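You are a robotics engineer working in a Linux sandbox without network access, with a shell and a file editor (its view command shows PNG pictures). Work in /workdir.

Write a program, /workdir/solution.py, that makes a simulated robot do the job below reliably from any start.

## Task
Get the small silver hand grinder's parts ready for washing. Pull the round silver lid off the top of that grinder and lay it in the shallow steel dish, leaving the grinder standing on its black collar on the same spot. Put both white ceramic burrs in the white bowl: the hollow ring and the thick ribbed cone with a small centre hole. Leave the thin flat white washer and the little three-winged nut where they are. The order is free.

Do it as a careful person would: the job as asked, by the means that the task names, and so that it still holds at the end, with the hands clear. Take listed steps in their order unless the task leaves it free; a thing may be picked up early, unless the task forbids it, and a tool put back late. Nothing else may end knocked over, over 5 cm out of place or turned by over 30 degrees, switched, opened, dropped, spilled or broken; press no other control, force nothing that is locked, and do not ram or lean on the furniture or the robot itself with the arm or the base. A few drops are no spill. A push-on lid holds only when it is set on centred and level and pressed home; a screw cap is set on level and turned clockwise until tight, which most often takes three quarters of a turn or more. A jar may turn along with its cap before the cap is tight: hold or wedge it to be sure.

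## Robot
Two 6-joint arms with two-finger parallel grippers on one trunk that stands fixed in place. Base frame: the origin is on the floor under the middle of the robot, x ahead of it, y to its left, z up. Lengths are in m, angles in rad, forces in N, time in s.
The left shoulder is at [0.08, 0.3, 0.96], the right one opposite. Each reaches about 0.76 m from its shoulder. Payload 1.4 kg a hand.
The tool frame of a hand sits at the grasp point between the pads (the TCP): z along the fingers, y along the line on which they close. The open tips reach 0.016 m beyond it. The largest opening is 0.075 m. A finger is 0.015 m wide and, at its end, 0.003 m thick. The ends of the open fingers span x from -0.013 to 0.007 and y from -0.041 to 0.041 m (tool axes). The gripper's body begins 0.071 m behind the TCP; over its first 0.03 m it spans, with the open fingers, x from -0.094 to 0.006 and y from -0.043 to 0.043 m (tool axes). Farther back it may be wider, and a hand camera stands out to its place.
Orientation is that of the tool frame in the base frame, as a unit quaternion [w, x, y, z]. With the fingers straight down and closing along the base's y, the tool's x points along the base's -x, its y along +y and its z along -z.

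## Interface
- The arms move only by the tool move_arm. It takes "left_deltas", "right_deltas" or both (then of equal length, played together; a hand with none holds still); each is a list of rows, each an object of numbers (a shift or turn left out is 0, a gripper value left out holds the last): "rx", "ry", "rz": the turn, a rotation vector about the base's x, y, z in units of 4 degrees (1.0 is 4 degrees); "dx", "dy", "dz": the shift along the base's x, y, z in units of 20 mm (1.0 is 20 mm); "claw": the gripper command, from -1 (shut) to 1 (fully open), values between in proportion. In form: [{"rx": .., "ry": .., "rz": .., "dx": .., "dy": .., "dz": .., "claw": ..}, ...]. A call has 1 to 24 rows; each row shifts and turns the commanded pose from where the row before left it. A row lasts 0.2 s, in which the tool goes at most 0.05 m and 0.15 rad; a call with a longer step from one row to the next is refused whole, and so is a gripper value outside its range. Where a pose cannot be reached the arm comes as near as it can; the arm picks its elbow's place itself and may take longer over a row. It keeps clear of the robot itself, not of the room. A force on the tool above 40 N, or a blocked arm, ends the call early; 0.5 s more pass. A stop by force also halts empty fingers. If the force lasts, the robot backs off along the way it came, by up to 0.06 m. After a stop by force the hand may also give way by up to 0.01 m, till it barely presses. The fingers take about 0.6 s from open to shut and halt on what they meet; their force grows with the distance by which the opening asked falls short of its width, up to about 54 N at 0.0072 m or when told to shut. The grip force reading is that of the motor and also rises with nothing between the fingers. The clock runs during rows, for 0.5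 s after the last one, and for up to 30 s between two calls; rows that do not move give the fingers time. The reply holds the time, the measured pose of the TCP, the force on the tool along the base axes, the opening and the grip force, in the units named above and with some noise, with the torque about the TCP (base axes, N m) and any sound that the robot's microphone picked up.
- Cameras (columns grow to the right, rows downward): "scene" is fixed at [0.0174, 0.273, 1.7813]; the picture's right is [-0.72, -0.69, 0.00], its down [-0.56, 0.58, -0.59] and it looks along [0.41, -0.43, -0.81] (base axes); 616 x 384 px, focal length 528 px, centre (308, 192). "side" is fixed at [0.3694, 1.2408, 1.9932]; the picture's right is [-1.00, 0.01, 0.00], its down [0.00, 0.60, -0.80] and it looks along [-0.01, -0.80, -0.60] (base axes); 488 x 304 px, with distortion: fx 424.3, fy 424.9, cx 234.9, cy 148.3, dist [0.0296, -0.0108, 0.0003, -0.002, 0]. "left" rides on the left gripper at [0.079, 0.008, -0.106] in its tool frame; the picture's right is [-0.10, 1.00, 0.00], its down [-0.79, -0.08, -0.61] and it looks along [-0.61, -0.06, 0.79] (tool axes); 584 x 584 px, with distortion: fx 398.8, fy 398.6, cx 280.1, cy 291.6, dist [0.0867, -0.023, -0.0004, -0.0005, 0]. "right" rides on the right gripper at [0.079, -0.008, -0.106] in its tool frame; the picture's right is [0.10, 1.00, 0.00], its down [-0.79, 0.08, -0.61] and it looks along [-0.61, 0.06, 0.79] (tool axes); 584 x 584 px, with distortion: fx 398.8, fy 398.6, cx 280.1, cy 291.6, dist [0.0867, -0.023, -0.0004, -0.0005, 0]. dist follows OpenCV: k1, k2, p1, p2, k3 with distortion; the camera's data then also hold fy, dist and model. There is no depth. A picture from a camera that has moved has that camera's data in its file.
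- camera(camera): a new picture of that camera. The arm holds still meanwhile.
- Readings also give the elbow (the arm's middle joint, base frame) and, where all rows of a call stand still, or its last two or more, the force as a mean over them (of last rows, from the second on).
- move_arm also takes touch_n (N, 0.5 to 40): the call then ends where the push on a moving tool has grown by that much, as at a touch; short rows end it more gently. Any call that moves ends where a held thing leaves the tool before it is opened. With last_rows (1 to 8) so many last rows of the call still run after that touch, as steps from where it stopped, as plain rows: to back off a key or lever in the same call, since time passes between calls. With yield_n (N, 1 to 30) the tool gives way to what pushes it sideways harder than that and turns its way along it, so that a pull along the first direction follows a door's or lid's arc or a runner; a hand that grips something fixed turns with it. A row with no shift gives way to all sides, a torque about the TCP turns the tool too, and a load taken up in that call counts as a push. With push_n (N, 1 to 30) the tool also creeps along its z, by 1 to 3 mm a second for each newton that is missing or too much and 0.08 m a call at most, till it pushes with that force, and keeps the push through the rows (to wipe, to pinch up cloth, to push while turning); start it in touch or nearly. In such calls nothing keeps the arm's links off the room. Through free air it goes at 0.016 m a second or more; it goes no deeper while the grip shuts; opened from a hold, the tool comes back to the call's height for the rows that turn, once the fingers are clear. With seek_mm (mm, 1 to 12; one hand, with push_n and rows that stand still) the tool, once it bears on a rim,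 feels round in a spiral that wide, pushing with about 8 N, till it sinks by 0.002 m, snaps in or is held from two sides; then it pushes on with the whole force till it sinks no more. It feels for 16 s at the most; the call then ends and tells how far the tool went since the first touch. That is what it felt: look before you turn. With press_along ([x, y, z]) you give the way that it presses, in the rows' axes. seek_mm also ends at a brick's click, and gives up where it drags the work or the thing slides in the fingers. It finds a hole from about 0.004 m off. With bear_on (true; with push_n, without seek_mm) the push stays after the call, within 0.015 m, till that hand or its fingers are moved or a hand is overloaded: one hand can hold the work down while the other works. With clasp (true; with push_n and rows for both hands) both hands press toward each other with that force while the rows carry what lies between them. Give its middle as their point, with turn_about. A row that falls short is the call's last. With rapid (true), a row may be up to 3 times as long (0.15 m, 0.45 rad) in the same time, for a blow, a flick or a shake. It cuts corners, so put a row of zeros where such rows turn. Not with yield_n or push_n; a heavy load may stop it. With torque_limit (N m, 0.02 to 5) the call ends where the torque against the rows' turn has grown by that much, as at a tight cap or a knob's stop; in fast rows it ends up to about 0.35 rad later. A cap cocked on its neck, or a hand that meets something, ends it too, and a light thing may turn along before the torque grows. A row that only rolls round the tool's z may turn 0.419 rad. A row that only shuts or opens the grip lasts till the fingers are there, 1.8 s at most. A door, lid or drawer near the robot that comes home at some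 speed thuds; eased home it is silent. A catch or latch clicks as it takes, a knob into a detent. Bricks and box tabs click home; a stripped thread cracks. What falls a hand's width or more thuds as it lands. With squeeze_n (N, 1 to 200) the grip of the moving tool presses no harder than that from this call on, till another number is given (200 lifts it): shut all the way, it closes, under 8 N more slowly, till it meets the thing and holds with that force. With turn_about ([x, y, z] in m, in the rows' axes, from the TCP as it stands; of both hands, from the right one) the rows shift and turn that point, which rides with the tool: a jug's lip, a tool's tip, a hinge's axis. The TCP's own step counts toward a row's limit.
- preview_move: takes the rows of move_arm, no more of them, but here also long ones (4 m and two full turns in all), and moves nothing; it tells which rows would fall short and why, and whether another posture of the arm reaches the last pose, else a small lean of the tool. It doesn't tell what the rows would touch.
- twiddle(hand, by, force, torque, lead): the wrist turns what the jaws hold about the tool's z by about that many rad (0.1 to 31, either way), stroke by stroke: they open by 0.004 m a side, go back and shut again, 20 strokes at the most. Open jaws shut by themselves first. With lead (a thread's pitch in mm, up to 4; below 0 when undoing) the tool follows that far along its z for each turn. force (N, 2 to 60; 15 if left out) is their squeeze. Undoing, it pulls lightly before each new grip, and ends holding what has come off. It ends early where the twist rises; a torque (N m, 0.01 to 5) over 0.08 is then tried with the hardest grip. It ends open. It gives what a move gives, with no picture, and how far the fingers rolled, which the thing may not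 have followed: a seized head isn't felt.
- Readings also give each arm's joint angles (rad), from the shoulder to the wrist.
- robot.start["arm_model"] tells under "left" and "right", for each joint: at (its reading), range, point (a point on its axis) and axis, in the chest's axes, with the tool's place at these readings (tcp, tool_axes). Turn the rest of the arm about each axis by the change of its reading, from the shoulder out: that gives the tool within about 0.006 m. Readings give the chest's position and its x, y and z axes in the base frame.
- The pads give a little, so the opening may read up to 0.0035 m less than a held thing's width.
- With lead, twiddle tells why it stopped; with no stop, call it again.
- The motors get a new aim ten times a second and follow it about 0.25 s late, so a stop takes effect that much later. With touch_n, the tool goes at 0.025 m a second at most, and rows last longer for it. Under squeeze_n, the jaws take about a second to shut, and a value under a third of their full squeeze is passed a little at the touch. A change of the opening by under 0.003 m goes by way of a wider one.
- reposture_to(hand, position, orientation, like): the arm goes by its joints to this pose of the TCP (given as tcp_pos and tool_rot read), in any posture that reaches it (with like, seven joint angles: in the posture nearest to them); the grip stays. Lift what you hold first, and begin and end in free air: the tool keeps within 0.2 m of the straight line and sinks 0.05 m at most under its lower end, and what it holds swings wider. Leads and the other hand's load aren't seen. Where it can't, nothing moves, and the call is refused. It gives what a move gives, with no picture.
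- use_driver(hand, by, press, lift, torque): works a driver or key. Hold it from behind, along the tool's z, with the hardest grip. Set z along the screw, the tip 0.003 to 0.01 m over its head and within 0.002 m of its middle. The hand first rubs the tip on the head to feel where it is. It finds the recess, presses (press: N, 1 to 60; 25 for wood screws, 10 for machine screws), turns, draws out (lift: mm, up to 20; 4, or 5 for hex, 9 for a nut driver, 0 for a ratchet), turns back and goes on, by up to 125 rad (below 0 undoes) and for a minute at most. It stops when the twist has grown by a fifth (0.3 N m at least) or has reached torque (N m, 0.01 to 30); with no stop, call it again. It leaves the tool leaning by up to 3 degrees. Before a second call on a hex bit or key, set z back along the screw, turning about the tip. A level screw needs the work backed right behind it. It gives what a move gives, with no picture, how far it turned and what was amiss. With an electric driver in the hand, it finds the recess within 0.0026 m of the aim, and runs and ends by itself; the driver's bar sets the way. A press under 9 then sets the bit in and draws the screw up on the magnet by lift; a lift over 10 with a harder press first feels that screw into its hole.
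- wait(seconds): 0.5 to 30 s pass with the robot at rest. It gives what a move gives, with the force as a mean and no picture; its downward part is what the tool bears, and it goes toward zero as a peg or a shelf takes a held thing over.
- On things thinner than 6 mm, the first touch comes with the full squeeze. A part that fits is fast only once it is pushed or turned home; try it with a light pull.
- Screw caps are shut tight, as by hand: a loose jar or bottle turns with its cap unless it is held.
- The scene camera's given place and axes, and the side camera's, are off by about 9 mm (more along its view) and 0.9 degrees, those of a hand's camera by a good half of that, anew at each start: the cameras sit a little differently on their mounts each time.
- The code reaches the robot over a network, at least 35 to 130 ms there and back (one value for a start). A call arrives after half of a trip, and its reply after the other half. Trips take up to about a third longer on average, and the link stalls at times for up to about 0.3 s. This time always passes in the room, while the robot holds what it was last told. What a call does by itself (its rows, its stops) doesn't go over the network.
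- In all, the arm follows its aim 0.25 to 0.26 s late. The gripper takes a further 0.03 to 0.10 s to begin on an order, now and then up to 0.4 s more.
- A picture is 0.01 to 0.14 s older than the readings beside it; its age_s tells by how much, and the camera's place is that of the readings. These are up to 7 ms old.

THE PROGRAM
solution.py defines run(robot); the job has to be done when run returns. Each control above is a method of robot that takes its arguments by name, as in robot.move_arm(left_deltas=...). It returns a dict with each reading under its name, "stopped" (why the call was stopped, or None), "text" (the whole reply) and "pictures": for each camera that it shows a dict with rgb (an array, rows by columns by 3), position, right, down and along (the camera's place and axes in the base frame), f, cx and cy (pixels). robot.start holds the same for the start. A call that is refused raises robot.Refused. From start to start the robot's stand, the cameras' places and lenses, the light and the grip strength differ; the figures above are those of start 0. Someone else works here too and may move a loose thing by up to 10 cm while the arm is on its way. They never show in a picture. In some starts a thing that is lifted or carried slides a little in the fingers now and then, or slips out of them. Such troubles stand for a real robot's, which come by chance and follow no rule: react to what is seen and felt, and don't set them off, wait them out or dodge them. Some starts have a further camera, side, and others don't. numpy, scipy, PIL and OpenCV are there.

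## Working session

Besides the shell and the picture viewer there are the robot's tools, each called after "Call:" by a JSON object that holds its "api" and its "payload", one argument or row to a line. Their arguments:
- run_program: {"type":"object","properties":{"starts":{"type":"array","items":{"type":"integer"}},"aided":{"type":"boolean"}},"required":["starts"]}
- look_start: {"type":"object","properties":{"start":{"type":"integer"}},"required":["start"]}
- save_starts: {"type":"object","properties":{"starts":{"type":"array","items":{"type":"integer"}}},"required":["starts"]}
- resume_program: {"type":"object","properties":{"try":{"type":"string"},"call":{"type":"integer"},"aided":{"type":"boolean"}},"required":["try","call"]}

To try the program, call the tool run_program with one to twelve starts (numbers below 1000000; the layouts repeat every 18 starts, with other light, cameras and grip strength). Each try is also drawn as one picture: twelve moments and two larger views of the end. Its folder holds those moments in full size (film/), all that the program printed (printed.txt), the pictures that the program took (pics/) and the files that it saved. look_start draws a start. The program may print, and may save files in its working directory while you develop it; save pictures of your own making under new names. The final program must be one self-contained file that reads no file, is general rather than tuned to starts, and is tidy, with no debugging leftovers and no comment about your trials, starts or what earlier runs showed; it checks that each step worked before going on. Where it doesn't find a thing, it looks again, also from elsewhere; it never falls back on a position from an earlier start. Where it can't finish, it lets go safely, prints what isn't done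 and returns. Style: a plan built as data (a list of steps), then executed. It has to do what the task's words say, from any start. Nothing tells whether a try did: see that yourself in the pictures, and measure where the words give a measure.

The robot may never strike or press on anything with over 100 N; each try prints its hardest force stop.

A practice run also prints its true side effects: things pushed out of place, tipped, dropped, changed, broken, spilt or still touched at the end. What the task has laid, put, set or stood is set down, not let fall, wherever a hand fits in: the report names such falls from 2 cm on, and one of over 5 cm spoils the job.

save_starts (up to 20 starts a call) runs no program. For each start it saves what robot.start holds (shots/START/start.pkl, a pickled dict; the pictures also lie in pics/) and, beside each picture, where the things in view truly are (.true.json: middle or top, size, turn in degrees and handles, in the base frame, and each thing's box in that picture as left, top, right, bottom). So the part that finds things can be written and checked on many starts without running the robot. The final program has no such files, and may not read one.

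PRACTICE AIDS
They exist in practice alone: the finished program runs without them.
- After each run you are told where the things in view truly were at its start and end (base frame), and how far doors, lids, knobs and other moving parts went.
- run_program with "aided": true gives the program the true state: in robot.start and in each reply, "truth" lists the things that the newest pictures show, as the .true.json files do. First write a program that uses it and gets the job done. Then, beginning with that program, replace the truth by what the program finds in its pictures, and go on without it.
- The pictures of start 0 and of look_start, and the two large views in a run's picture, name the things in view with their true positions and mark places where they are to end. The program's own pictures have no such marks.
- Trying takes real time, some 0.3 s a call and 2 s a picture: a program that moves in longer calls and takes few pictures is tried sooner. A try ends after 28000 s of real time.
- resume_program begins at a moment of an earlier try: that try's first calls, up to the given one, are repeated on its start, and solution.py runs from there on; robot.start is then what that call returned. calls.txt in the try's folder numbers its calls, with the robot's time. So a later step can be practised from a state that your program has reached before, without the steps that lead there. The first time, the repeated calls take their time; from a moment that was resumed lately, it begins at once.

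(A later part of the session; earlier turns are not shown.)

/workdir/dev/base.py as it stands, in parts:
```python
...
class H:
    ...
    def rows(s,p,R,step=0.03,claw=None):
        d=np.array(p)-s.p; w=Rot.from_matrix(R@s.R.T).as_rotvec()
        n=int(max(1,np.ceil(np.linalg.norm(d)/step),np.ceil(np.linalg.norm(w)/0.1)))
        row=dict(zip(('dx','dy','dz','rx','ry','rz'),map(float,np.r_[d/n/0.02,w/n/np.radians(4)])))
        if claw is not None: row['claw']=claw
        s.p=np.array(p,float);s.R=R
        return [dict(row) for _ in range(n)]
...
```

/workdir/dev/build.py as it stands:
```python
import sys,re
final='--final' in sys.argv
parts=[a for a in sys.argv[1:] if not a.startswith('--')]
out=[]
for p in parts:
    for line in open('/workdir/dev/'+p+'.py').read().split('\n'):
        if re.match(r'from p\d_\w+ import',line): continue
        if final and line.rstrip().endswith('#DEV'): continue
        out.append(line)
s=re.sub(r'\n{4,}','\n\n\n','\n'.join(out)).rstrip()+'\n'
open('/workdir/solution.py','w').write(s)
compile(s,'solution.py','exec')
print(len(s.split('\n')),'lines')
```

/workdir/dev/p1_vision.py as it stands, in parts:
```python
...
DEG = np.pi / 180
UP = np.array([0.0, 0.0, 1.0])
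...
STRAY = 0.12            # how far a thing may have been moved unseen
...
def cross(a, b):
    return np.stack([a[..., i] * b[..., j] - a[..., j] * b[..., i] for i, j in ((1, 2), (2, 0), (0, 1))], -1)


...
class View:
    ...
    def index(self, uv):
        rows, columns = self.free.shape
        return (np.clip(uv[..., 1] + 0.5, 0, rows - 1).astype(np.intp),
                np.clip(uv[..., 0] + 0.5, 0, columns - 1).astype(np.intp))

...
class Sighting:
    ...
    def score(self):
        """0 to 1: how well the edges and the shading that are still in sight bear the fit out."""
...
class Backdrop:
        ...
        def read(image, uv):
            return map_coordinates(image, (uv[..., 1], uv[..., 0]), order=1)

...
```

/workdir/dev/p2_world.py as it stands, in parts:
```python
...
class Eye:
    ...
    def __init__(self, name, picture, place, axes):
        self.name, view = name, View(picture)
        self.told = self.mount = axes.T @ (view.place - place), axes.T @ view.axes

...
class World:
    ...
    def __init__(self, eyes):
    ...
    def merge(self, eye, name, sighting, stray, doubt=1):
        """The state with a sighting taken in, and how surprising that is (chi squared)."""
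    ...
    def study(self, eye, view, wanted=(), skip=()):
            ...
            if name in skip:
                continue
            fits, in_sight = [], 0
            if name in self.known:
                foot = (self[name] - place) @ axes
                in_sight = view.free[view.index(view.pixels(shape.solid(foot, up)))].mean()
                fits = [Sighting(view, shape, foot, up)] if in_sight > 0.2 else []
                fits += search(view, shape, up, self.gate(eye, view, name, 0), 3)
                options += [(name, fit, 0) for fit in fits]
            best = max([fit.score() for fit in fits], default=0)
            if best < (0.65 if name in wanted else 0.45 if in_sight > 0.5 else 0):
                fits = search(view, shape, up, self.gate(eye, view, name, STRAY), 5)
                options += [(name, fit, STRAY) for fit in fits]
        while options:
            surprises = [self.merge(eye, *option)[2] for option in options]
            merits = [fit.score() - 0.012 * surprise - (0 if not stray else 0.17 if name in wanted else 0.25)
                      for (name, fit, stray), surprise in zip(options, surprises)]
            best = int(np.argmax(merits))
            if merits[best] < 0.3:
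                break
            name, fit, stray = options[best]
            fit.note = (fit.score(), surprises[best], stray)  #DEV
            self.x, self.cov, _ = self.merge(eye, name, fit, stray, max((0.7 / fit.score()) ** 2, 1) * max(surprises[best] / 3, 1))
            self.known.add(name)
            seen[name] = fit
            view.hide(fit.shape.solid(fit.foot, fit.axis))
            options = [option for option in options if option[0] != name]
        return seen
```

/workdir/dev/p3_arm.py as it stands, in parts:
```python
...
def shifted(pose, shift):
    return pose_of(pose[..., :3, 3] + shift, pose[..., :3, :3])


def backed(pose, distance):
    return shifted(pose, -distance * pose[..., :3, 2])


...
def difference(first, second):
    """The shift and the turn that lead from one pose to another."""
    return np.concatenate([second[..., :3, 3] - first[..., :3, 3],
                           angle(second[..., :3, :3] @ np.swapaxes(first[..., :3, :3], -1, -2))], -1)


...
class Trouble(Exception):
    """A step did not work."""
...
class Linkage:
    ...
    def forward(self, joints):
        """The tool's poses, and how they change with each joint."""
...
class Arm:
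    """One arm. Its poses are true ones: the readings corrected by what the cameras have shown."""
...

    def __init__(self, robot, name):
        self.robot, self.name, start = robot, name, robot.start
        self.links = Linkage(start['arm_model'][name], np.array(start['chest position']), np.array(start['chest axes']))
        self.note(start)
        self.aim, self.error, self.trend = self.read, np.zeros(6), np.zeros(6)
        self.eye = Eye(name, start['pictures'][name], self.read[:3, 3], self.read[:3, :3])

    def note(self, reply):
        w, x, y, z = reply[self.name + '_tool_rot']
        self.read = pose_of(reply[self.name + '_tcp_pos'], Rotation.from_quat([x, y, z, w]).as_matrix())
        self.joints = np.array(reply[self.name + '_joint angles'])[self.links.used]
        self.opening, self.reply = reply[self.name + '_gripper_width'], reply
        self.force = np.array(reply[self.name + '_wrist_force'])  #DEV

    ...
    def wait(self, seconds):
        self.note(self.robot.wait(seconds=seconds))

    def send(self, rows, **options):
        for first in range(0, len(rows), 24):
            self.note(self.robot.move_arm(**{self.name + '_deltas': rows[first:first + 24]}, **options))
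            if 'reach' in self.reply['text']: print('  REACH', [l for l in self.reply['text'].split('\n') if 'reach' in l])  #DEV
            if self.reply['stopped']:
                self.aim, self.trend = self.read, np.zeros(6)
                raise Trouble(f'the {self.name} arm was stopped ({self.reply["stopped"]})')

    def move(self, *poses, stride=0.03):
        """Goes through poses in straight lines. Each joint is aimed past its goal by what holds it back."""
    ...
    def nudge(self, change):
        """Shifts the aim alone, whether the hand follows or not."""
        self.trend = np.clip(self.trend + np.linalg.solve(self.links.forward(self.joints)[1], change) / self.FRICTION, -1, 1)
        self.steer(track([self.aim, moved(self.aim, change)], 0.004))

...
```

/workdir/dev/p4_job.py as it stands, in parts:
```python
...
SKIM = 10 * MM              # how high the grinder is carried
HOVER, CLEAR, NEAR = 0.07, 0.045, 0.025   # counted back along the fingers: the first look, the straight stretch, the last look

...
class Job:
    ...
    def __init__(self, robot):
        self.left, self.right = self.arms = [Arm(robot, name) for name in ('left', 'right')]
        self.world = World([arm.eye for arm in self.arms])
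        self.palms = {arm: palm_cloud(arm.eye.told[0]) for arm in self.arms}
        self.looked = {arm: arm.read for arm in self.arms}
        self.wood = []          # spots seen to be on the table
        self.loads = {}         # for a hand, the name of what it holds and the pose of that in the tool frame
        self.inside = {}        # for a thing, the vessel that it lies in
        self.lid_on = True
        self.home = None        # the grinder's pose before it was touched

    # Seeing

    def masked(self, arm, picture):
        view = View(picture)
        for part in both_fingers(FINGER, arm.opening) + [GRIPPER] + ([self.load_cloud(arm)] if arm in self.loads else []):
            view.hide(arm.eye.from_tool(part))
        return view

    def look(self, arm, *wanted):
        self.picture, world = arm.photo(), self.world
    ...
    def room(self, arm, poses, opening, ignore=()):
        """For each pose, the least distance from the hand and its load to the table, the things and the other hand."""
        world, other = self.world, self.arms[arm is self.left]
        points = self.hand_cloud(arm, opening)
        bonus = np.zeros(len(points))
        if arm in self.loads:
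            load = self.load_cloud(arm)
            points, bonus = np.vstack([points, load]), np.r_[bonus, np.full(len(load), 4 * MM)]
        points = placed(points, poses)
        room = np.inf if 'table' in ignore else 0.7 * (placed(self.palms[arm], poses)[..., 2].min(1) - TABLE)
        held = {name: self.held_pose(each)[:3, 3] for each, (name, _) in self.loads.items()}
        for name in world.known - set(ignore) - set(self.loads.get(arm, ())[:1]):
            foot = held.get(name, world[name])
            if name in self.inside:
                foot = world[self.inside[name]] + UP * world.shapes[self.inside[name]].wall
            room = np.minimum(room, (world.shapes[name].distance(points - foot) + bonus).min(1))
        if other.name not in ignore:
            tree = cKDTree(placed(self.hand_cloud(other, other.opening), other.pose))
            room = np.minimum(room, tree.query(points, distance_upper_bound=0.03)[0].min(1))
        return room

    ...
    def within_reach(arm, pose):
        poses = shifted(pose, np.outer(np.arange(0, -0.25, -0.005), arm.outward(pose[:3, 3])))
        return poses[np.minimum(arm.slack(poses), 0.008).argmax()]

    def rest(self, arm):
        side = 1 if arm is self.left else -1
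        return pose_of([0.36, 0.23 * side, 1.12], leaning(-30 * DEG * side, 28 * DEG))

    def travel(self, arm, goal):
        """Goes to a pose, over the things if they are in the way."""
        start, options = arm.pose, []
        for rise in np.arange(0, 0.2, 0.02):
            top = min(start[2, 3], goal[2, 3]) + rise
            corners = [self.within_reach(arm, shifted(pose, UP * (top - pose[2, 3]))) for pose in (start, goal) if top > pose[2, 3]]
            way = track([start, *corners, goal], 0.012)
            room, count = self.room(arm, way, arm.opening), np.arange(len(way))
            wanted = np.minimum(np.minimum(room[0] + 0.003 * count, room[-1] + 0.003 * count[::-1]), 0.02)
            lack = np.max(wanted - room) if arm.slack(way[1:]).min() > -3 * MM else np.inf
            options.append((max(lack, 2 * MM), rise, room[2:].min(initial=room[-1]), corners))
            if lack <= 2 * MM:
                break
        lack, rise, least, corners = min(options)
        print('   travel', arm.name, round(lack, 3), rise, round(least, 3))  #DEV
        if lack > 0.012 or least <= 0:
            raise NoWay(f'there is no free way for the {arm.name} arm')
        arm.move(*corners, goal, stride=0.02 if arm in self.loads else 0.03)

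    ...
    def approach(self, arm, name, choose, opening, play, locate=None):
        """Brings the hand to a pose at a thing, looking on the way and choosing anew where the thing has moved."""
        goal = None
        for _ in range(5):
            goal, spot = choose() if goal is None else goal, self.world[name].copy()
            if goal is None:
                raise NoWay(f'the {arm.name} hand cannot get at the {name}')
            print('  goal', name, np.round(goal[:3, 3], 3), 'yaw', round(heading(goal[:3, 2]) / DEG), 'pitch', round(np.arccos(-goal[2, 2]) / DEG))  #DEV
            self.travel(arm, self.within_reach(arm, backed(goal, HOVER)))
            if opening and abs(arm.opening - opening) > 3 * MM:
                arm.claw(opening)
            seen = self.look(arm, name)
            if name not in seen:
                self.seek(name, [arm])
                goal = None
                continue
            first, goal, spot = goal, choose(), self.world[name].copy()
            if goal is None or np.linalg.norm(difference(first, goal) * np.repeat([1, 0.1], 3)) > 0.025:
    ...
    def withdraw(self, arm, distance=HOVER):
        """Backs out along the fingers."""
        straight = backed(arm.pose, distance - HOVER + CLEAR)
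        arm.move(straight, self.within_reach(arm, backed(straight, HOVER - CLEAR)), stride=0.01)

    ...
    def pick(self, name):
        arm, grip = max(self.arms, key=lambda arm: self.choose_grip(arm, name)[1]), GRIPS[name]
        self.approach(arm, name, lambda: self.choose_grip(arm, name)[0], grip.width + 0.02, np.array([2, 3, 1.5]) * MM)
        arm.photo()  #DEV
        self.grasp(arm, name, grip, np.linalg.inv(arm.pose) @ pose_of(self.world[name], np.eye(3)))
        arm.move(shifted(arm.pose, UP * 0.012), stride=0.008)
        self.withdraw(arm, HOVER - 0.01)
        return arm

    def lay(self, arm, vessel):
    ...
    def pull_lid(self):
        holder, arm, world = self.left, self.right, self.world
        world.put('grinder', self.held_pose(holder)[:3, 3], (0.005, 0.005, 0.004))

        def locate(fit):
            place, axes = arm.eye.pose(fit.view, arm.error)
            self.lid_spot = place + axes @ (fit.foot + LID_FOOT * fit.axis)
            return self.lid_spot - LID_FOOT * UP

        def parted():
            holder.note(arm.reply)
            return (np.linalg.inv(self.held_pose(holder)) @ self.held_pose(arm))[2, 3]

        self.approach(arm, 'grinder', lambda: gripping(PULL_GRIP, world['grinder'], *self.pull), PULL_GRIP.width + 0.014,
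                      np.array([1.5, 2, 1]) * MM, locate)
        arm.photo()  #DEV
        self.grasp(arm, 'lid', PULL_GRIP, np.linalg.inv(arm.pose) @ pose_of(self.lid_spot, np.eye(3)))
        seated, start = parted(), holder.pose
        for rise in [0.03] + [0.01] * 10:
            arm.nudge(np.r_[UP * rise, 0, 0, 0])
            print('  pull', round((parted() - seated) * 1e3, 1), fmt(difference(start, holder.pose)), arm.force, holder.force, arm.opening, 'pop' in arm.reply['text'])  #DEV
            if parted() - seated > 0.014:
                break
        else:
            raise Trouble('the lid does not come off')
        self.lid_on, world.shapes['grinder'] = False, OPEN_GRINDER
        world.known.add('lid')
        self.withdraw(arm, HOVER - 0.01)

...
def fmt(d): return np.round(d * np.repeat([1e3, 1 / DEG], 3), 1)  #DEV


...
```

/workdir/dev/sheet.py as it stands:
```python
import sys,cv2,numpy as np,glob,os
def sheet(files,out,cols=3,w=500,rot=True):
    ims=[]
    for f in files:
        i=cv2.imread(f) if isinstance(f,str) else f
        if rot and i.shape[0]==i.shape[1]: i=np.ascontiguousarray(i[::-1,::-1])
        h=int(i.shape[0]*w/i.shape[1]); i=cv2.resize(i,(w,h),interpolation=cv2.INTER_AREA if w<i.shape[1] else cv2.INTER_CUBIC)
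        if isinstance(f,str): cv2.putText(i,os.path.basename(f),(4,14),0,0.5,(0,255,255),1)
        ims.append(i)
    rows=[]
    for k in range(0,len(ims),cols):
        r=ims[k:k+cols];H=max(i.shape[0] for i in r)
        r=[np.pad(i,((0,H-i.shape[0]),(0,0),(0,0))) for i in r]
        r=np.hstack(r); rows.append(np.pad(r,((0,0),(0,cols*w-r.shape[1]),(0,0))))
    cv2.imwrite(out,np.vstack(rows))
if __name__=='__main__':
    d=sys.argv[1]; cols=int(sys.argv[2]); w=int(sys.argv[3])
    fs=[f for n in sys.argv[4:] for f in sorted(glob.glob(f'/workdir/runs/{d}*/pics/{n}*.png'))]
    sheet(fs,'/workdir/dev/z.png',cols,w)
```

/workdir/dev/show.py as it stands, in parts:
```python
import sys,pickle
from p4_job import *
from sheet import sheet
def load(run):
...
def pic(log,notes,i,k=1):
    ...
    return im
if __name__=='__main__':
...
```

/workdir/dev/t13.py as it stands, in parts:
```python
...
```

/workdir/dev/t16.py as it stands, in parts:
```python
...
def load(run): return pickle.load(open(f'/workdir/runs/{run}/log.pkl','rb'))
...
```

```bash
cd /workdir/runs; for r in 017_start0 017_start2 017_start4; do echo == $r; grep 'STEP\|pull\|level\|backdrop\|RELEASED\|REACH\|Trouble\|Error\|NoWay\|home\|grasp' $r/trace.txt | cut -c1-170; done
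```

```text
== 017_start0
  0 STEP find the things T0
 12 STEP put the ring burr in the bowl T21
 25   grasp ring 0.0372
 36 STEP put the cone burr in the bowl T65
 51   grasp cone 0.0267
 66 STEP hold the grinder T120
 66   pull plan 55 [ 0.486 -0.092  0.9  ] yaws -75 -95 [80. 55.] reach 0.029 slack [58. 40.] 40 room [25. 25.] 23 inland 0.13 5
 69   pull plan 61 [ 0.478 -0.079  0.9  ] yaws -75 -95 [85. 55.] reach 0.025 slack [52. 40.] 39 room [24. 17.] 17 inland 0.128 6
 78   grasp grinder 0.0462
 78   home error [ 0.  -0.2 -0.1  1.2  0.7 -0. ] lead [-1.6 -1.4 -5.7  0.3  0.6  0. ]
 92 STEP pull the lid off T168
102   grasp lid 0.0465
103   pull 2.4 [ 0.1 -7.2 11.3 -3.1 -0.3 -1.7] [-5.1  0.3 -8.1] [-0.3 -0.1  0. ] 0.0465 True
104   pull 3.8 [ 0.4 -8.8 16.3 -3.9 -1.  -2.2] [-6.6 -0.1 -8.9] [-0.5 -0.5  1.3] 0.0462 False
105   pull 5.2 [  1.8 -10.2  22.   -4.5  -1.9  -2.3] [-6.   0.2 -9.5] [ 0.2 -0.4  2.1] 0.0462 False
106   pull 9.4 [  4.1 -11.4  26.9  -5.1  -3.5  -2.6] [-5.6  0.4 -8.2] [ 0.2 -0.3  2.9] 0.0459 False
107   pull 52.6 [ 1.4 -4.7 17.1 -2.3 -1.8 -1. ] [-8.7  0.1 -6.1] [-0.4  0.6  1.5] 0.0459 False
108   REACH ['right hand out of reach, approached as far as the arm can: row 4 (row 4: joint 4 at its end (1 is at the shoulder); short by 0.01 m and 0.0 rad)']
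108 STEP lay the lid in the dish T194
120 STEP bring the grinder back T214
137 STEP stand the grinder on its spot T234
138    backdrop [-1.  -0.9 -1.1 -0.2  0.3 -0.3] lead [ 4.5  0.2 30.  -2.  -3.1  0.1]
146   level 7 [ 0.8 -0.7  0.2 -0.1 -0.1 -0.2]
149    backdrop [-0.2 -0.   0.1 -0.   0.  -0. ] lead [ 0.9 -0.3  1.4 -0.2 -0.1  0.1]
151   RELEASED 0 [ 0.9  1.   0.   0.3 -0.2 -0. ] jump [-0.4 -1.1  1.  -0.1 -0.1 -0. ]
== 017_start2
  0 STEP find the things T0
 12 STEP put the ring burr in the bowl T21
 21   grasp ring 0.0373
 32 STEP put the cone burr in the bowl T61
 40   grasp cone 0.0267
 54 STEP hold the grinder T101
 54   pull plan 78 [ 0.407 -0.089  0.9  ] yaws -10 -85 [85. 55.] reach 0.032 slack [52. 58.] 51 room [22. 22.] 22 inland 0.042 24
 57   pull plan 78 [ 0.407 -0.09   0.9  ] yaws -10 -85 [85. 55.] reach 0.032 slack [52. 58.] 51 room [22. 22.] 22 inland 0.042 24
 66   grasp grinder 0.0462
 66   home error [ 0.2 -0.1 -0.3  0.6  0.4 -0. ] lead [ 0.1  0.8 -7.2  0.5  0.3  0.3]
 88 STEP pull the lid off T170
 97   grasp lid 0.0465
 98   pull 1.6 [ 0.1 -4.7 14.6 -2.5 -0.2 -0.4] [-2.4  0.1 -7.3] [ 1.9 -1.7  0.5] 0.0465 False
 99   pull 2.3 [ 0.1 -6.6 20.8 -3.4 -0.9 -0.9] [-4.  -0.4 -7.3] [ 0.3 -1.3  1.3] 0.0465 True
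100   pull 3.7 [ 0.6 -8.  26.6 -4.2 -1.8 -1.6] [-4.8 -1.1 -7.8] [-0.5 -0.4  1.4] 0.0465 False
101   pull 4.6 [ 2.1 -9.2 32.7 -5.  -2.8 -1.8] [-4.  -0.4 -9.3] [-0.6 -0.3  2.9] 0.0465 False
102   pull 5.4 [  3.5 -10.9  38.6  -5.8  -3.8  -2.1] [-4.5 -0.4 -9. ] [-0.7 -0.2  2.2] 0.0462 False
103   pull 7.6 [  5.8 -12.4  44.9  -6.8  -5.9  -2.7] [-2.6 -0.3 -8.9] [-2.8  0.5  2.9] 0.0459 False
104   pull 9.8 [  6.4 -14.2  51.3  -7.6  -7.2  -3.3] [ -2.7   0.9 -10.2] [-0.9  0.4  2. ] 0.0459 False
105   pull 12.2 [  8.  -15.4  55.8  -8.2  -8.   -3.5] [ -3.5   0.7 -11. ] [-0.7 -1.2  3.8] 0.0459 False
106   pull 79.6 [-0.3 -4.1 20.1 -2.4 -2.3 -1.4] [ 0.8  0.2 -2.5] [-0.2 -0.7  0.5] 0.0459 False
107   REACH ['right hand out of reach, approached as far as the arm can: row 8 (row 8: joint 4 at its end (1 is at the shoulder); short by 0.007 m and 0.0 rad)']
107 STEP lay the lid in the dish T200
119 STEP bring the grinder back T220
141 STEP stand the grinder on its spot T255
142    backdrop [-0.2 -0.9 -0.5  0.1  0.2 -0.1] lead [ 4.8 -1.  14.6 -1.8 -1.6 -0.2]
147   level 4 [ 0.2 -0.4  1.2 -0.2  0.  -0.1]
150    backdrop [0.5 1.  0.3 0.1 0.  0.1] lead [ 0.7 -1.4  1.9 -0.4 -0.1 -0.3]
152   RELEASED 0 [ 0.3  3.4  0.1  0.2 -0.1  0.5] jump [ 0.8 -0.5  1.1 -0.  -0.  -0.1]
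== 017_start4
  0 STEP find the things T0
 12 STEP put the ring burr in the bowl T22
 21   grasp ring 0.0374
 35 STEP put the cone burr in the bowl T66
 47   grasp cone 0.0266
 61 STEP hold the grinder T110
 61   pull plan 99 [ 0.458 -0.088  0.9  ] yaws -10 -85 [85. 55.] reach 0.022 slack [29. 52.] 29 room [22. 21.] 21 inland 0.043 23
 64   pull plan 156 [ 0.458 -0.088  0.9  ] yaws -10 -85 [85. 55.] reach 0.022 slack [15. 51.] 15 room [22. 21.] 19 inland 0.043 23
 70   grasp grinder 0.0462
 70   home error [ 0.7 -0.3 -0.1  0.9  0.9 -0. ] lead [ 1.8  1.5 -5.   0.2  0.  -0.1]
101 STEP pull the lid off T183
113   grasp lid 0.0462
114   pull 2.1 [ 0.6 -6.5  9.8 -2.5 -0.3 -0.9] [-3.7 -0.2 -6.6] [-1.1  0.4 -0.2] 0.0462 False
115   pull 2.9 [ 1.3 -7.7 13.5 -3.1 -0.8 -1.1] [-4.2 -1.8 -8.9] [-0.5  0.   1.6] 0.0462 False
116   pull 4.2 [ 2.1 -9.3 20.3 -3.9 -1.8 -1.6] [-5.3 -0.6 -8.1] [-0.8  0.6  2.4] 0.0462 True
117   pull 5.3 [  3.6 -10.5  26.1  -4.6  -2.6  -1.8] [-5.6 -0.8 -9.5] [-1.1  1.   2.6] 0.0462 False
118   pull 7.4 [  5.2 -11.7  31.8  -5.2  -4.2  -2.3] [ -6.7  -2.  -11. ] [-1.7  0.6  1.4] 0.0459 False
119   pull 8.9 [  7.4 -13.7  37.9  -6.2  -5.9  -2.8] [-3.8 -0.7 -9.8] [-2.2  1.1  2.9] 0.0459 False
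120   pull 10.8 [  8.5 -15.   44.   -6.8  -7.   -3.2] [ -4.8  -0.3 -10.8] [-2.4  0.7  4.2] 0.0459 False
121   pull 76.1 [ 3.8 -4.5 12.2 -1.7 -2.2 -0.5] [ 2.2  0.4 -1. ] [-0.4  0.   1.4] 0.0459 False
122   REACH ['right hand out of reach, approached as far as the arm can: row 10 (row 10: joint 4 at its end (1 is at the shoulder); short by 0.01 m and 0.0 rad)']
122 STEP lay the lid in the dish T216
134 STEP bring the grinder back T236
152 STEP stand the grinder on its spot T266
153    backdrop [-0.1 -0.2 -0.9  0.1  0.2 -0.1] lead [ 1.1 -0.5 10.6 -1.  -1.3  0.4]
154   level 0 [ 2.  -0.6  1.3 -0.1 -0.3  0. ]
157    backdrop [-0.4  0.7  0.3 -0.   0.   0.1] lead [-1.1 -1.5  2.4 -0.   0.1  0.1]
159   RELEASED 0 [ 2.9  1.8  0.1 -0.1 -0.4  0.2] jump [ 0.8 -0.2  1.6  0.1 -0.   0. ]
```

```bash
cd /workdir/runs; sed -n '1,/STEP hold/p' 017_start0/trace.txt | cut -c1-170; cd ../dev; cat > t17.py <<'EOF'
import pickle,sys,numpy as np
N={'ring burr':'ring','cone burr':'cone','cupping bowl':'bowl','parts dish':'dish','small coffee grinder':'grinder','catch cup':'cup','click washer':'washer','small grinder lid':'lid','adjustment nut':'nut'}
for run in sys.argv[1:]:
    log=pickle.load(open(f'/workdir/runs/{run}/log.pkl','rb'));last={}
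    for i,e in enumerate(log):
        for t in e[2].get('truth',[]):
            for k,v in N.items():
                if t['name'].endswith(k):
                    c=np.array(t['centre'])
                    if v in last and v in('bowl','dish','cup','washer','nut') and np.linalg.norm(c-last[v][0])>0.0015 or (v in last and c[2]<0.915 and last[v][0][2]<0.915 and np.linalg.norm(c-last[v][0])>0.004): print(run,last[v][1],i,v,last[v][0],c,t['yaw'],t['tilt'])
                    last[v]=c,i
EOF
python3 t17.py 017_start0 017_start2 017_start4
```

```text
  0 STEP find the things T0
  1    move l 1.7 1.4 -1.2 0.2 0.3 0.4 F [-3.9  0.8 -4.2] w 0.075
  6 look l 1.0 -0.7 12.4 -1.5 -5.0 -0.0 | ring 0.90/3* (2 8) cone 0.86/1* (3 8) bowl 0.81/0* (3 7) grin 0.73/1* (2 10) wash 0.65/0* (2 11) t11
  7    move r 2.7 -0.7 -0.6 0.1 -0.1 0.1 F [ 2.2 -1.   2.7] w 0.075
 12 look r 4.5 0.8 -7.7 -0.8 2.5 -3.1 | cone 0.93/2 (0 8) grin 0.73/1 (2 7) bowl 0.73/4 (1 5) dish 0.82/1* (4 6) wash 0.60/2* (34 -7) t16
 12 STEP put the ring burr in the bowl T21
 12   goal ring [0.498 0.137 0.92 ] yaw -20 pitch 22
 12    travel left 0.002 0.0 0.032
 13    move l -5.9 1.4 1.3 0.1 0.9 -0.1 F [-4.4  2.5 -1.3] w 0.075
 15 look l -4.7 -0.8 4.4 -3.1 -6.1 0.2 | ring 0.87/1 (-1 5) wash 0.85/14 (26 -7) bowl 0.47/4 (-1 6) t19
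 16    move l -0.4 -0.5 -3.4 -0.1 0.1 0.0 F [-1.5  0.9  0.2] w 0.058
 16   settle 0 [-0.2 -0.6 -3.4]
 17 look l -4.6 -1.3 3.5 -3.3 -5.9 -0.1 | ring 0.83/1 (-2 5) wash 0.75/7 (21 -7) t21
 18    move l 1.7 -0.4 2.7 -0.2 -0.6 -0.1 F [-0.1 -0.4  1.3] w 0.058
 23   settle 4 [ 0.7 -0.2  0.3]
 25   grasp ring 0.0372
 26    move l -1.7 0.4 -2.5 0.1 0.6 -0.0 F [-2.6  1.  -0.7] w 0.0372
 27    move l 1.3 -0.0 1.6 0.1 -0.3 -0.1 F [-5.6  2.  -4.3] w 0.0372
 27   goal bowl [0.427 0.036 0.939] yaw -36 pitch 18
 27    travel left 0.002 0.0 0.021
 28    move l 0.1 -0.1 0.7 0.1 -0.5 -0.1 F [-3.1  2.4 -2.3] w 0.0372
 29 look l -6.5 -7.1 -1.0 -3.8 -4.5 -0.5 | cone 0.89/4 (-4 6) grin 0.85/1 (-3 6) bowl 0.63/2 (-3 6) wash 0.78/20 (21 -6) dish 0.59/9 (-1 6) t24
 30    move l -0.9 0.3 0.5 -0.2 0.5 0.2 F [-0.4 -0.9  1.2] w 0.0372
 30   settle 0 [-0.9 -0.3  0.5]
 31 look l -6.9 -7.3 0.2 -3.7 -4.0 -0.2 | cone 0.84/2 (-3 7) bowl 0.57/0 (-2 7) dish 0.52/6 (-0 6) grin 0.34/0 (-2 7) t26
 32    move l -0.3 -0.6 -2.0 -0.1 0.1 0.1 F [ 1.5 -1.2  1.9] w 0.0372
 32   settle 0 [ 0.1 -0.7 -2. ]
 35    move l 1.6 -0.7 -0.0 -0.0 -0.1 -0.1 F [ 0.4  1.  -0.2] w 0.045
 36 look l -6.5 -6.3 0.4 -3.7 -3.8 0.1 | grin 0.89/0 (-1 7) cone 0.86/0 (-2 8) bowl 0.64/0 (-2 7) dish 0.52/5 (-0 6) t28
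 36 STEP put the cone burr in the bowl T65
 36   goal cone [0.535 0.059 0.921] yaw -21 pitch 28
 36    travel left 0.002 0.02 0.022
 37    move l -1.0 -0.7 4.4 -0.4 -0.5 -0.0 F [ 3.4 -1.1  2.2] w 0.045
 39 look l -6.9 -4.1 4.1 -3.3 -4.8 -1.2 | cone 0.89/1 (-3 7) grin 0.85/1 (-3 6) wash 0.86/22 (20 -5) bowl 0.34/1 (-2 7) t30
 39   goal cone [0.536 0.06  0.921] yaw -75 pitch 40
 39    travel left 0.002 0.0 0.023
 40    move l 1.8 0.8 1.8 0.0 -0.5 0.7 F [ 3.3 -0.4  2.7] w 0.048
 41 look l -12.0 0.0 7.7 -2.4 -6.3 0.1 | cone 0.94/1 (-4 7) grin 0.65/0 (-4 6) wash 0.77/20 (14 -5) bowl 0.58/6 (-3 7) t32
 42    move l -2.1 1.4 -4.2 0.0 0.6 -0.3 F [-10.4   2.3  -0.7] w 0.048
 43   settle 1 [ 0.7 -1.5 -3.4]
 44 look l -11.7 2.0 7.9 -2.3 -5.8 0.1 | cone 0.91/1 (-5 7) wash 0.78/11 (10 -6) grin 0.65/1 (-5 6) bowl 0.43/2 (-4 7) t35
 45    move l -3.3 -1.1 1.1 -0.3 0.2 -0.0 F [-2.3  0.5  0.6] w 0.048
 49   settle 3 [ 0.3  0.5 -0.7]
 51   grasp cone 0.0267
 52    move l 0.3 0.1 -2.0 0.2 0.6 -0.1 F [-10.9   3.2  -2.7] w 0.0267
 53    move l 0.3 -0.0 0.8 0.3 -0.3 0.2 F [ 0.2 -1.3 -1.5] w 0.0267
 53   goal bowl [0.424 0.039 0.943] yaw -36 pitch 34
 53    travel left 0.002 0.02 0.021
 54    move l -7.4 6.3 -9.9 0.8 1.7 -0.2 F [ 0.5  1.5 -3.9] w 0.0267
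 55 look l 1.9 24.3 -3.8 -0.8 -4.9 2.6 | bowl 0.78/17 (19 35) t38
 56    move l 8.1 -5.7 11.9 -1.0 -2.2 0.4 F [ 2.9 -3.4  1.9] w 0.0264
 60   settle 4 [-0.2 -0.4 -2. ]
 61 look l 13.6 18.1 6.0 -1.9 -3.8 1.2 | bowl 0.79/23 (19 35) wash 0.79/3* (17 46) t42
 62    move l 0.7 -2.5 1.0 -0.3 -0.4 0.0 F [-4.8  5.1 -1. ] w 0.0264
 62   settle 0 [ 2.  -1.7  1. ]
 65    move l 2.9 -1.3 3.9 -0.3 -0.4 -0.3 F [ 0.5  0.3 -2.2] w 0.0347
 66 look l 13.3 18.3 8.8 -2.9 -3.5 1.3 | bowl 0.88/2 (19 35) wash 0.81/1 (18 45) t44
 66 STEP hold the grinder T120
017_start0 53 54 bowl [0.43  0.03  0.929] [0.407 0.003 0.929] 125.0 0
017_start0 53 54 ring [0.427 0.033 0.914] [0.403 0.004 0.914] 108.0 0
017_start4 47 48 cone [0.642 0.05  0.908] [0.638 0.052 0.913] 91.0 1
```

```bash
cd /workdir/dev; python3 t13.py 017_start0 left 51 56 | cut -c1-200; python3 show.py 3 500 017_start0 44 50 55; python3 - <<'EOF'
import pickle,numpy as np
log=pickle.load(open('/workdir/runs/017_start0/log.pkl','rb'))
print(log[54][2]['text'][-400:]);print(len(log[54][1]['left_deltas']))
print(np.round(np.cumsum([[r.get(k,0)*20 for k in('dx','dy','dz')] for r in log[54][1]['left_deltas']],0)))
EOF
```

```text
51 t 90.0 cmd [0 0 0] pos [545.6  57.8 909.5] dq [0. 0. 0. 0. 0. 0.] 0.0267 15.7 [6.9, -1.8, 1.9] 
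52 t 91.2 cmd [-0.02  0.01 11.99] pos [545.9  57.9 919.5] dq [   0.   32. -102.   82.    0.    2.] 0.0267 16.1 [-10.9, 3.2, -2.7] 
53 t 93.9 cmd [-9.78 39.27 54.45] pos [536.3  97.  964.7] dq [ -66.  -52. -131.  235.  -14.  -75.] 0.0267 15.8 [0.2, -1.3, -1.5] 
54 t 98.7 cmd [-137.37  -37.04   20.5 ] pos [396.1  65.7 982.8] dq [ 252. -656.  710. -140.  546.  815.] 0.0267 15.7 [0.5, 1.5, -3.9] 
55    cam [ 305.8  142.3 1040.9] [([0.53, -0.07, 0.961], 0, 90.0)] [[0.53, -0.07, 1.0]]
56 t 104.3 cmd [ 19.35 -44.64 -19.48] pos [418.3  17.7 979.1] dq [ 316. -565.  637. -259.  560.  841.] 0.0264 16.6 [2.9, -3.4, 1.9] 
0.063]
right_wrist_force: [0.0, 0.2, -0.3]
right_moment: [-0.01, 0.0, 0.03]
right_gripper_width: 0.075
right_gripper_force: 0.1
right_joint angles: [0.183, 0.012, 0.0, 1.258, 1.4, 1.412, -0.304]
right_elbow: [0.083, -0.2962, 1.2241]
left joints allow a turn about the tool's z of: [2.094, -2.094]
chest position: [-0.0, -0.0001, 0.9601]
chest axes: [[1.0, 0.0, 0.0], [0.0, 1.0, 0.0], [0.0, 0.0, 1.0]]
12
[[  -2.    1.    5.]
 [  -5.    2.   10.]
 [ -21.   -4.   15.]
 [ -35.   -8.   16.]
 [ -49.  -13.   17.]
 [ -64.  -17.   17.]
 [ -78.  -21.   18.]
 [ -92.  -26.   19.]
 [-107.  -30.   20.]
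 [-121.  -34.   21.]
 [-137.  -37.   21.]
 [-137.  -37.   21.]]
```

View /workdir/dev/z.png

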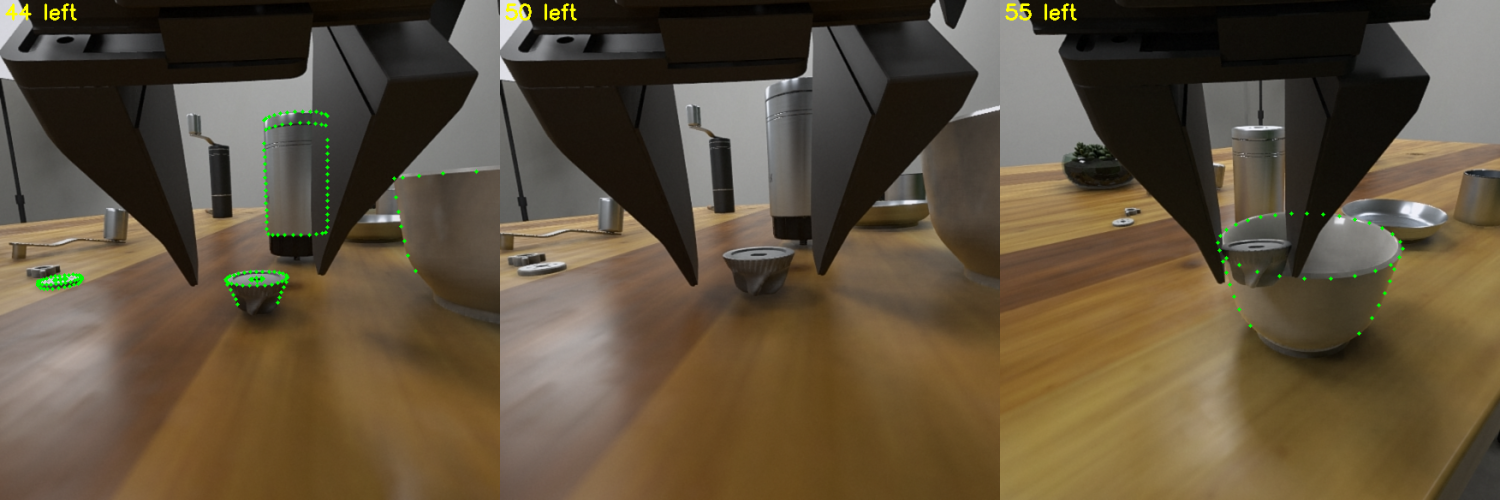

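```bash
cd /workdir/dev; cat > t18.py <<'EOF'
import pickle,sys
from p4_job import *
np.set_printoptions(precision=1,suppress=True,linewidth=200)
W=np.repeat([1e3,1/DEG],3);S=np.array([2,2,1.2,.4,.4,.5])
for run in sys.argv[1:]:
    log=pickle.load(open(f'/workdir/runs/{run}/log.pkl','rb'));notes=pickle.load(open(f'/workdir/runs/{run}/notes.pkl','rb'))
    class R: start=log[0][2]
    for h in('left','right'):
        a=Arm(R,h);rows=[]
        for n in notes:
            if n['arm']!=h or len(n['fits'])<2 or n['i']<7 or (run=='017_start0' and n['i']>54): continue
            j=n['i']
            while log[j][0]=='camera': j-=1
            a.note(log[j][2]);here,J=a.links.forward(a.joints)
            w=lambda p:J.T@np.r_[-UP,cross(p-here[:3,3],-UP)]
            hand=here[:3,3]+here[:3,:3]@[-0.04,0,-0.14];tau=w(hand)
            rows.append((n['i'],n['error']*W,J*W[:,None],tau,'grinder' in str(n['loads'].get(h))))
        if len(rows)<6: continue
        Y=np.array([r[1] for r in rows])
        print(run,h,len(rows),'std',Y.std(0))
        for label,feat,sig in (('const',lambda r:np.eye(6),[30]*6),('joint',lambda r:np.c_[r[2],np.eye(6)[:,:3]],[.04]*6+[8,8,3]),
            ('joint+flex',lambda r:np.c_[r[2],np.eye(6)[:,:3],r[2]*r[3]],[.04]*6+[8,8,3]+[.04]*6)):
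            A=np.array([feat(r) for r in rows]);sig=np.array(sig,float)
            def fit(keep):
                a_=(A[keep]/S[:,None]).reshape(-1,A.shape[2]);return np.linalg.solve(a_.T@a_+np.diag(sig**-2),a_.T@(Y[keep]/S).ravel())
            x=fit(np.arange(len(rows)));res=Y-A@x
            step=[(Y[k]-Y[k-1])-(A[k]-A[k-1])@fit(np.arange(k)) for k in range(1,len(rows))]
            print('   %-10s'%label,'res',res.std(0),'step rms',np.sqrt(np.mean(np.square(step),0)),'max',np.abs(step).max(0),'' if label=='const' else x[:6]/DEG)
EOF
python3 t18.py 017_start0 017_start2 017_start4 015_start4 010_start2
```

```text
017_start0 left 8 std [2.6 3.4 3.1 0.5 0.9 0.4]
   const      res [2.6 3.4 3.1 0.5 0.9 0.4] step rms [2.1 3.  2.6 0.4 0.9 0.7] max [5.1 5.9 4.5 1.  1.5 1.3] 
   joint      res [3.1 0.8 1.3 0.3 0.5 0.4] step rms [2.7 1.1 1.6 0.3 0.5 0.7] max [6.5 2.5 3.2 0.8 0.9 1.2] [-0.5 -0.4 -0.2 -5.3 -0.9 -0.5]
   joint+flex res [3.1 0.8 1.3 0.3 0.5 0.4] step rms [2.7 1.2 1.7 0.3 0.5 0.7] max [6.5 2.5 3.2 0.8 0.9 1.2] [-0.4  0.5 -0.4 -5.2 -0.9 -0.4]
017_start2 left 19 std [1.3 1.7 2.2 1.  0.7 0.5]
   const      res [1.3 1.7 2.2 1.  0.7 0.5] step rms [0.8 2.2 2.5 0.7 0.9 0.4] max [1.9 4.1 7.4 2.  2.2 0.9] 
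   joint      res [1.  1.5 1.8 0.4 0.5 0.5] step rms [1.2 2.2 2.1 0.6 0.7 0.4] max [2.6 4.6 6.2 1.7 2.1 1. ] [-0.3  0.7 -0.7 -1.8 -1.4 -3.7]
   joint+flex res [0.9 1.5 1.7 0.4 0.5 0.5] step rms [1.2 2.3 2.1 0.6 0.6 0.4] max [2.5 4.5 6.3 1.7 2.1 1. ] [-0.3 -0.1 -0.9 -1.7 -1.4 -3.6]
017_start2 right 7 std [1.2 1.8 1.5 0.4 0.6 0.5]
   const      res [1.2 1.8 1.5 0.4 0.6 0.5] step rms [1.9 2.1 1.8 0.5 0.9 0.8] max [2.9 3.4 3.4 0.9 1.6 1.4] 
   joint      res [1.1 1.8 0.3 0.4 0.5 0.4] step rms [1.9 2.  0.4 0.5 0.7 0.9] max [3.  3.4 0.7 0.9 1.3 1.4] [ 0.2  1.  -0.2  1.3  1.7  0.4]
   joint+flex res [1.1 1.7 0.4 0.4 0.5 0.4] step rms [1.8 2.  0.6 0.5 0.7 0.9] max [2.8 3.4 1.2 0.9 1.3 1.4] [0.1 0.4 0.2 1.3 1.7 0.4]
017_start4 left 21 std [1.4 2.4 2.2 0.5 0.7 0.4]
   const      res [1.4 2.4 2.2 0.5 0.7 0.4] step rms [1.5 2.4 1.6 0.5 0.8 0.5] max [2.7 6.4 4.6 1.2 2.5 1.6] 
   joint      res [1.3 1.7 1.4 0.4 0.7 0.5] step rms [1.7 2.1 1.8 0.4 0.8 0.6] max [3.6 5.7 3.4 0.8 3.  1.7] [-0.2  1.  -1.3 -1.5  0.1 -2.2]
   joint+flex res [1.3 1.7 1.4 0.4 0.7 0.5] step rms [1.7 2.2 1.9 0.4 0.8 0.6] max [3.6 5.7 3.9 0.8 2.9 1.7] [-0.2  1.1 -1.3 -1.5  0.1 -2.2]
017_start4 right 7 std [0.5 1.6 0.8 0.4 0.8 0.3]
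   const      res [0.5 1.6 0.8 0.4 0.8 0.3] step rms [0.9 1.6 1.  0.8 1.2 0.4] max [1.9 2.3 2.  1.4 2.4 0.7] 
   joint      res [0.7 1.3 0.8 0.5 0.5 0.2] step rms [1.5 1.5 1.  0.7 0.9 0.3] max [2.7 2.4 1.7 1.2 2.2 0.5] [ 0.2  0.6 -0.2  0.8 -0.7  1.5]
   joint+flex res [0.8 1.3 0.7 0.5 0.5 0.2] step rms [1.5 1.5 1.  0.7 0.9 0.3] max [2.6 2.5 1.9 1.2 2.2 0.4] [ 0.1  0.3  0.4  0.8 -0.7  1.4]
015_start4 left 17 std [1.8 3.1 2.1 0.4 0.5 0.5]
   const      res [1.8 3.1 2.1 0.4 0.5 0.5] step rms [1.9 2.9 1.5 0.5 0.4 0.4] max [4.3 6.2 3.5 1.2 1.  1.1] 
   joint      res [1.7 2.1 1.3 0.4 0.2 0.5] step rms [2.  2.3 1.2 0.4 0.2 0.5] max [3.9 5.4 3.2 0.8 0.4 1.1] [-0.4  0.9 -2.3 -0.2 -0.1 -2.3]
   joint+flex res [1.7 2.  1.2 0.4 0.2 0.5] step rms [2.1 2.3 1.3 0.4 0.2 0.4] max [3.9 5.3 3.6 0.8 0.4 1.1] [-0.4  1.8 -2.2 -0.2 -0.2 -2.3]
015_start4 right 7 std [2.1 2.2 2.4 0.8 0.7 0.3]
   const      res [2.1 2.2 2.4 0.8 0.7 0.3] step rms [2.6 2.7 3.1 0.9 0.8 0.4] max [5.9 5.5 5.3 2.  1.4 0.8] 
   joint      res [0.7 1.2 0.6 0.3 0.3 0.4] step rms [1.3 2.  2.  0.5 0.5 0.5] max [2.6 3.9 4.2 0.9 1.2 0.8] [ 0.9 -1.2  0.8  1.5 -0.1  1.8]
   joint+flex res [0.6 1.2 0.6 0.3 0.2 0.4] step rms [1.3 2.  2.  0.5 0.5 0.5] max [2.4 3.9 4.4 0.9 1.2 0.8] [ 1.  -1.   0.2  1.5 -0.1  1.9]
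010_start2 left 13 std [1.5 2.  2.2 0.5 1.5 0.5]
   const      res [1.5 2.  2.2 0.5 1.5 0.5] step rms [1.2 2.2 1.4 0.4 1.2 0.4] max [3.  3.7 3.9 1.1 2.9 0.9] 
   joint      res [1.  2.2 0.6 0.2 0.3 0.7] step rms [1.3 2.4 0.6 0.2 0.2 0.2] max [2.9 6.2 1.2 0.4 0.5 0.6] [-0.   0.1 -0.5 -1.4 -1.2 -3.4]
   joint+flex res [0.9 2.2 0.4 0.2 0.3 0.7] step rms [1.3 2.4 0.7 0.2 0.2 0.2] max [2.8 6.2 1.6 0.4 0.5 0.6] [ 0.1  0.9 -0.2 -1.5 -1.1 -3.3]
```

```bash
cd /workdir/dev; python3 - <<'EOF'
s=open('p2_world.py').read()
s=s.replace('''                options += [(name, fit, 0) for fit in fits]
''','''                options += [(name, fit, stray) for fit in fits for stray in (0, STRAY)]
''')
s=s.replace('''            merits = [fit.score() - 0.012 * surprise - (0 if not stray else 0.17 if name in wanted else 0.25)
                      for (name, fit, stray), surprise in zip(options, surprises)]
''','''            merits = [fit.score() - 0.012 * surprise - (0.12 + 0.5 * max(0.7 - fit.score(), 0) if stray else 0)
                      for (_, fit, stray), surprise in zip(options, surprises)]
''')
s=s.replace('''            self.x, self.cov, _ = self.merge(eye, name, fit, stray, max((0.7 / fit.score()) ** 2, 1) * max(surprises[best] / 3, 1))
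''','''            doubt = max((0.7 / fit.score()) ** 2, 1) * max(surprises[best] / 3, 1)
            self.x, self.cov, _ = self.merge(eye, name, fit, STRAY if name == 'washer' else stray, doubt)
''')
open('p2_world.py','w').write(s)
s=open('p4_job.py').read()
s=s.replace("distance_upper_bound=0.03","distance_upper_bound=BERTH")
s=s.replace("HOVER, CLEAR, NEAR =","BERTH = 0.04                # the room kept on long moves, over which the readings' error changes\nHOVER, CLEAR, NEAR =")
s=s.replace('''            wanted = np.minimum(np.minimum(room[0] + 0.003 * count, room[-1] + 0.003 * count[::-1]), 0.02)
''','''            wanted = np.minimum(np.minimum(min(room[0], 0.02) + 0.002 * count, room[-1] + 0.002 * count[::-1]), BERTH)
''')
s=s.replace('''            self.travel(arm, self.within_reach(arm, backed(goal, HOVER)))
''','''            self.travel(arm, self.lookout(arm, goal))
''')
s=s.replace('''    def rest(self, arm):''','''    def lookout(self, arm, goal):
        """A pose behind a goal from which to look at it, raised until the hand can safely arrive there."""
        for rise in np.arange(0, 0.05, 0.005):
            pose = self.within_reach(arm, shifted(backed(goal, HOVER), UP * rise))
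            if self.room(arm, pose[None], arm.opening)[0] > 0.9 * BERTH:
                break
        return pose

    def rest(self, arm):''')
a=s.index("        seated, start = parted()");b=s.index("        else:\n            raise Trouble('the lid does not")
s=s[:a]+'''        seated, level = parted(), {each: each.pose for each in self.arms}
        for _ in range(14):
            for each, rise in ((holder, 0), (arm, 0.006)):
                each.nudge(np.r_[UP * rise, 0.8 * difference(each.pose, level[each])[3:]])
            print('  pull', round((parted() - seated) * 1e3, 1), fmt(difference(level[holder], holder.pose)), fmt(difference(level[arm], arm.pose)), arm.force, holder.force, arm.opening, 'pop' in arm.reply['text'])  #DEV
            if parted() - seated > 0.012:
                break
'''+s[b:]
s=s.replace('''            holder.note(arm.reply)
''','''            holder.note(arm.reply)
''')
s=s.replace('''        self.withdraw(arm, HOVER - 0.01)

    def return''','''        arm.move(shifted(level[arm], UP * max(arm.pose[2, 3] - level[arm][2, 3], holder.pose[2, 3] - level[holder][2, 3] + 0.025)), stride=0.008)
        self.withdraw(arm, HOVER - 0.01)
        holder.move(level[holder], stride=0.004)

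    def return''')
s=s.replace('''                each.nudge(np.r_[UP * rise, 0.8''','''                each.nudge(np.r_[UP * rise, 0.8''')
open('p4_job.py','w').write(s)
s=open('p3_arm.py').read()
s=s.replace('''            self.note(self.robot.move_arm(**{self.name + '_deltas': rows[first:first + 24]}, **options))
''','''            self.hear(self.robot.move_arm(**{self.name + '_deltas': rows[first:first + 24]}, **options))
''').replace("self.note(self.robot.wait(seconds=seconds))","self.hear(self.robot.wait(seconds=seconds))")
s=s.replace("    def __init__(self, robot, name):\n        self.robot, self.name, start = robot, name, robot.start","    def __init__(self, robot, name, hear):\n        self.robot, self.name, self.hear, start = robot, name, hear, robot.start")
open('p3_arm.py','w').write(s)
s=open('p4_job.py').read()
s=s.replace("Arm(robot, name) for","Arm(robot, name, self.hear) for").replace("            holder.note(arm.reply)\n","")
s=s.replace('''    # Seeing
''','''    def hear(self, reply):
        for arm in self.arms:
            arm.note(reply)

    # Seeing
''')
open('p4_job.py','w').write(s)
EOF
cat > rep.sh <<'EOF'
#!/bin/bash
# usage: rep.sh PREFIX [pattern]
cd /workdir/runs
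for r in $1*; do echo "== $r"; grep "${2:-RELEASED\|REACH\|Trouble\|Error\|NoWay\|TROUBLE}" $r/trace.txt | cut -c1-${3:-170}; done
EOF
chmod +x rep.sh; python3 build.py p1_vision p2_world p3_arm p4_job logger
```

```text
1315 lines
```

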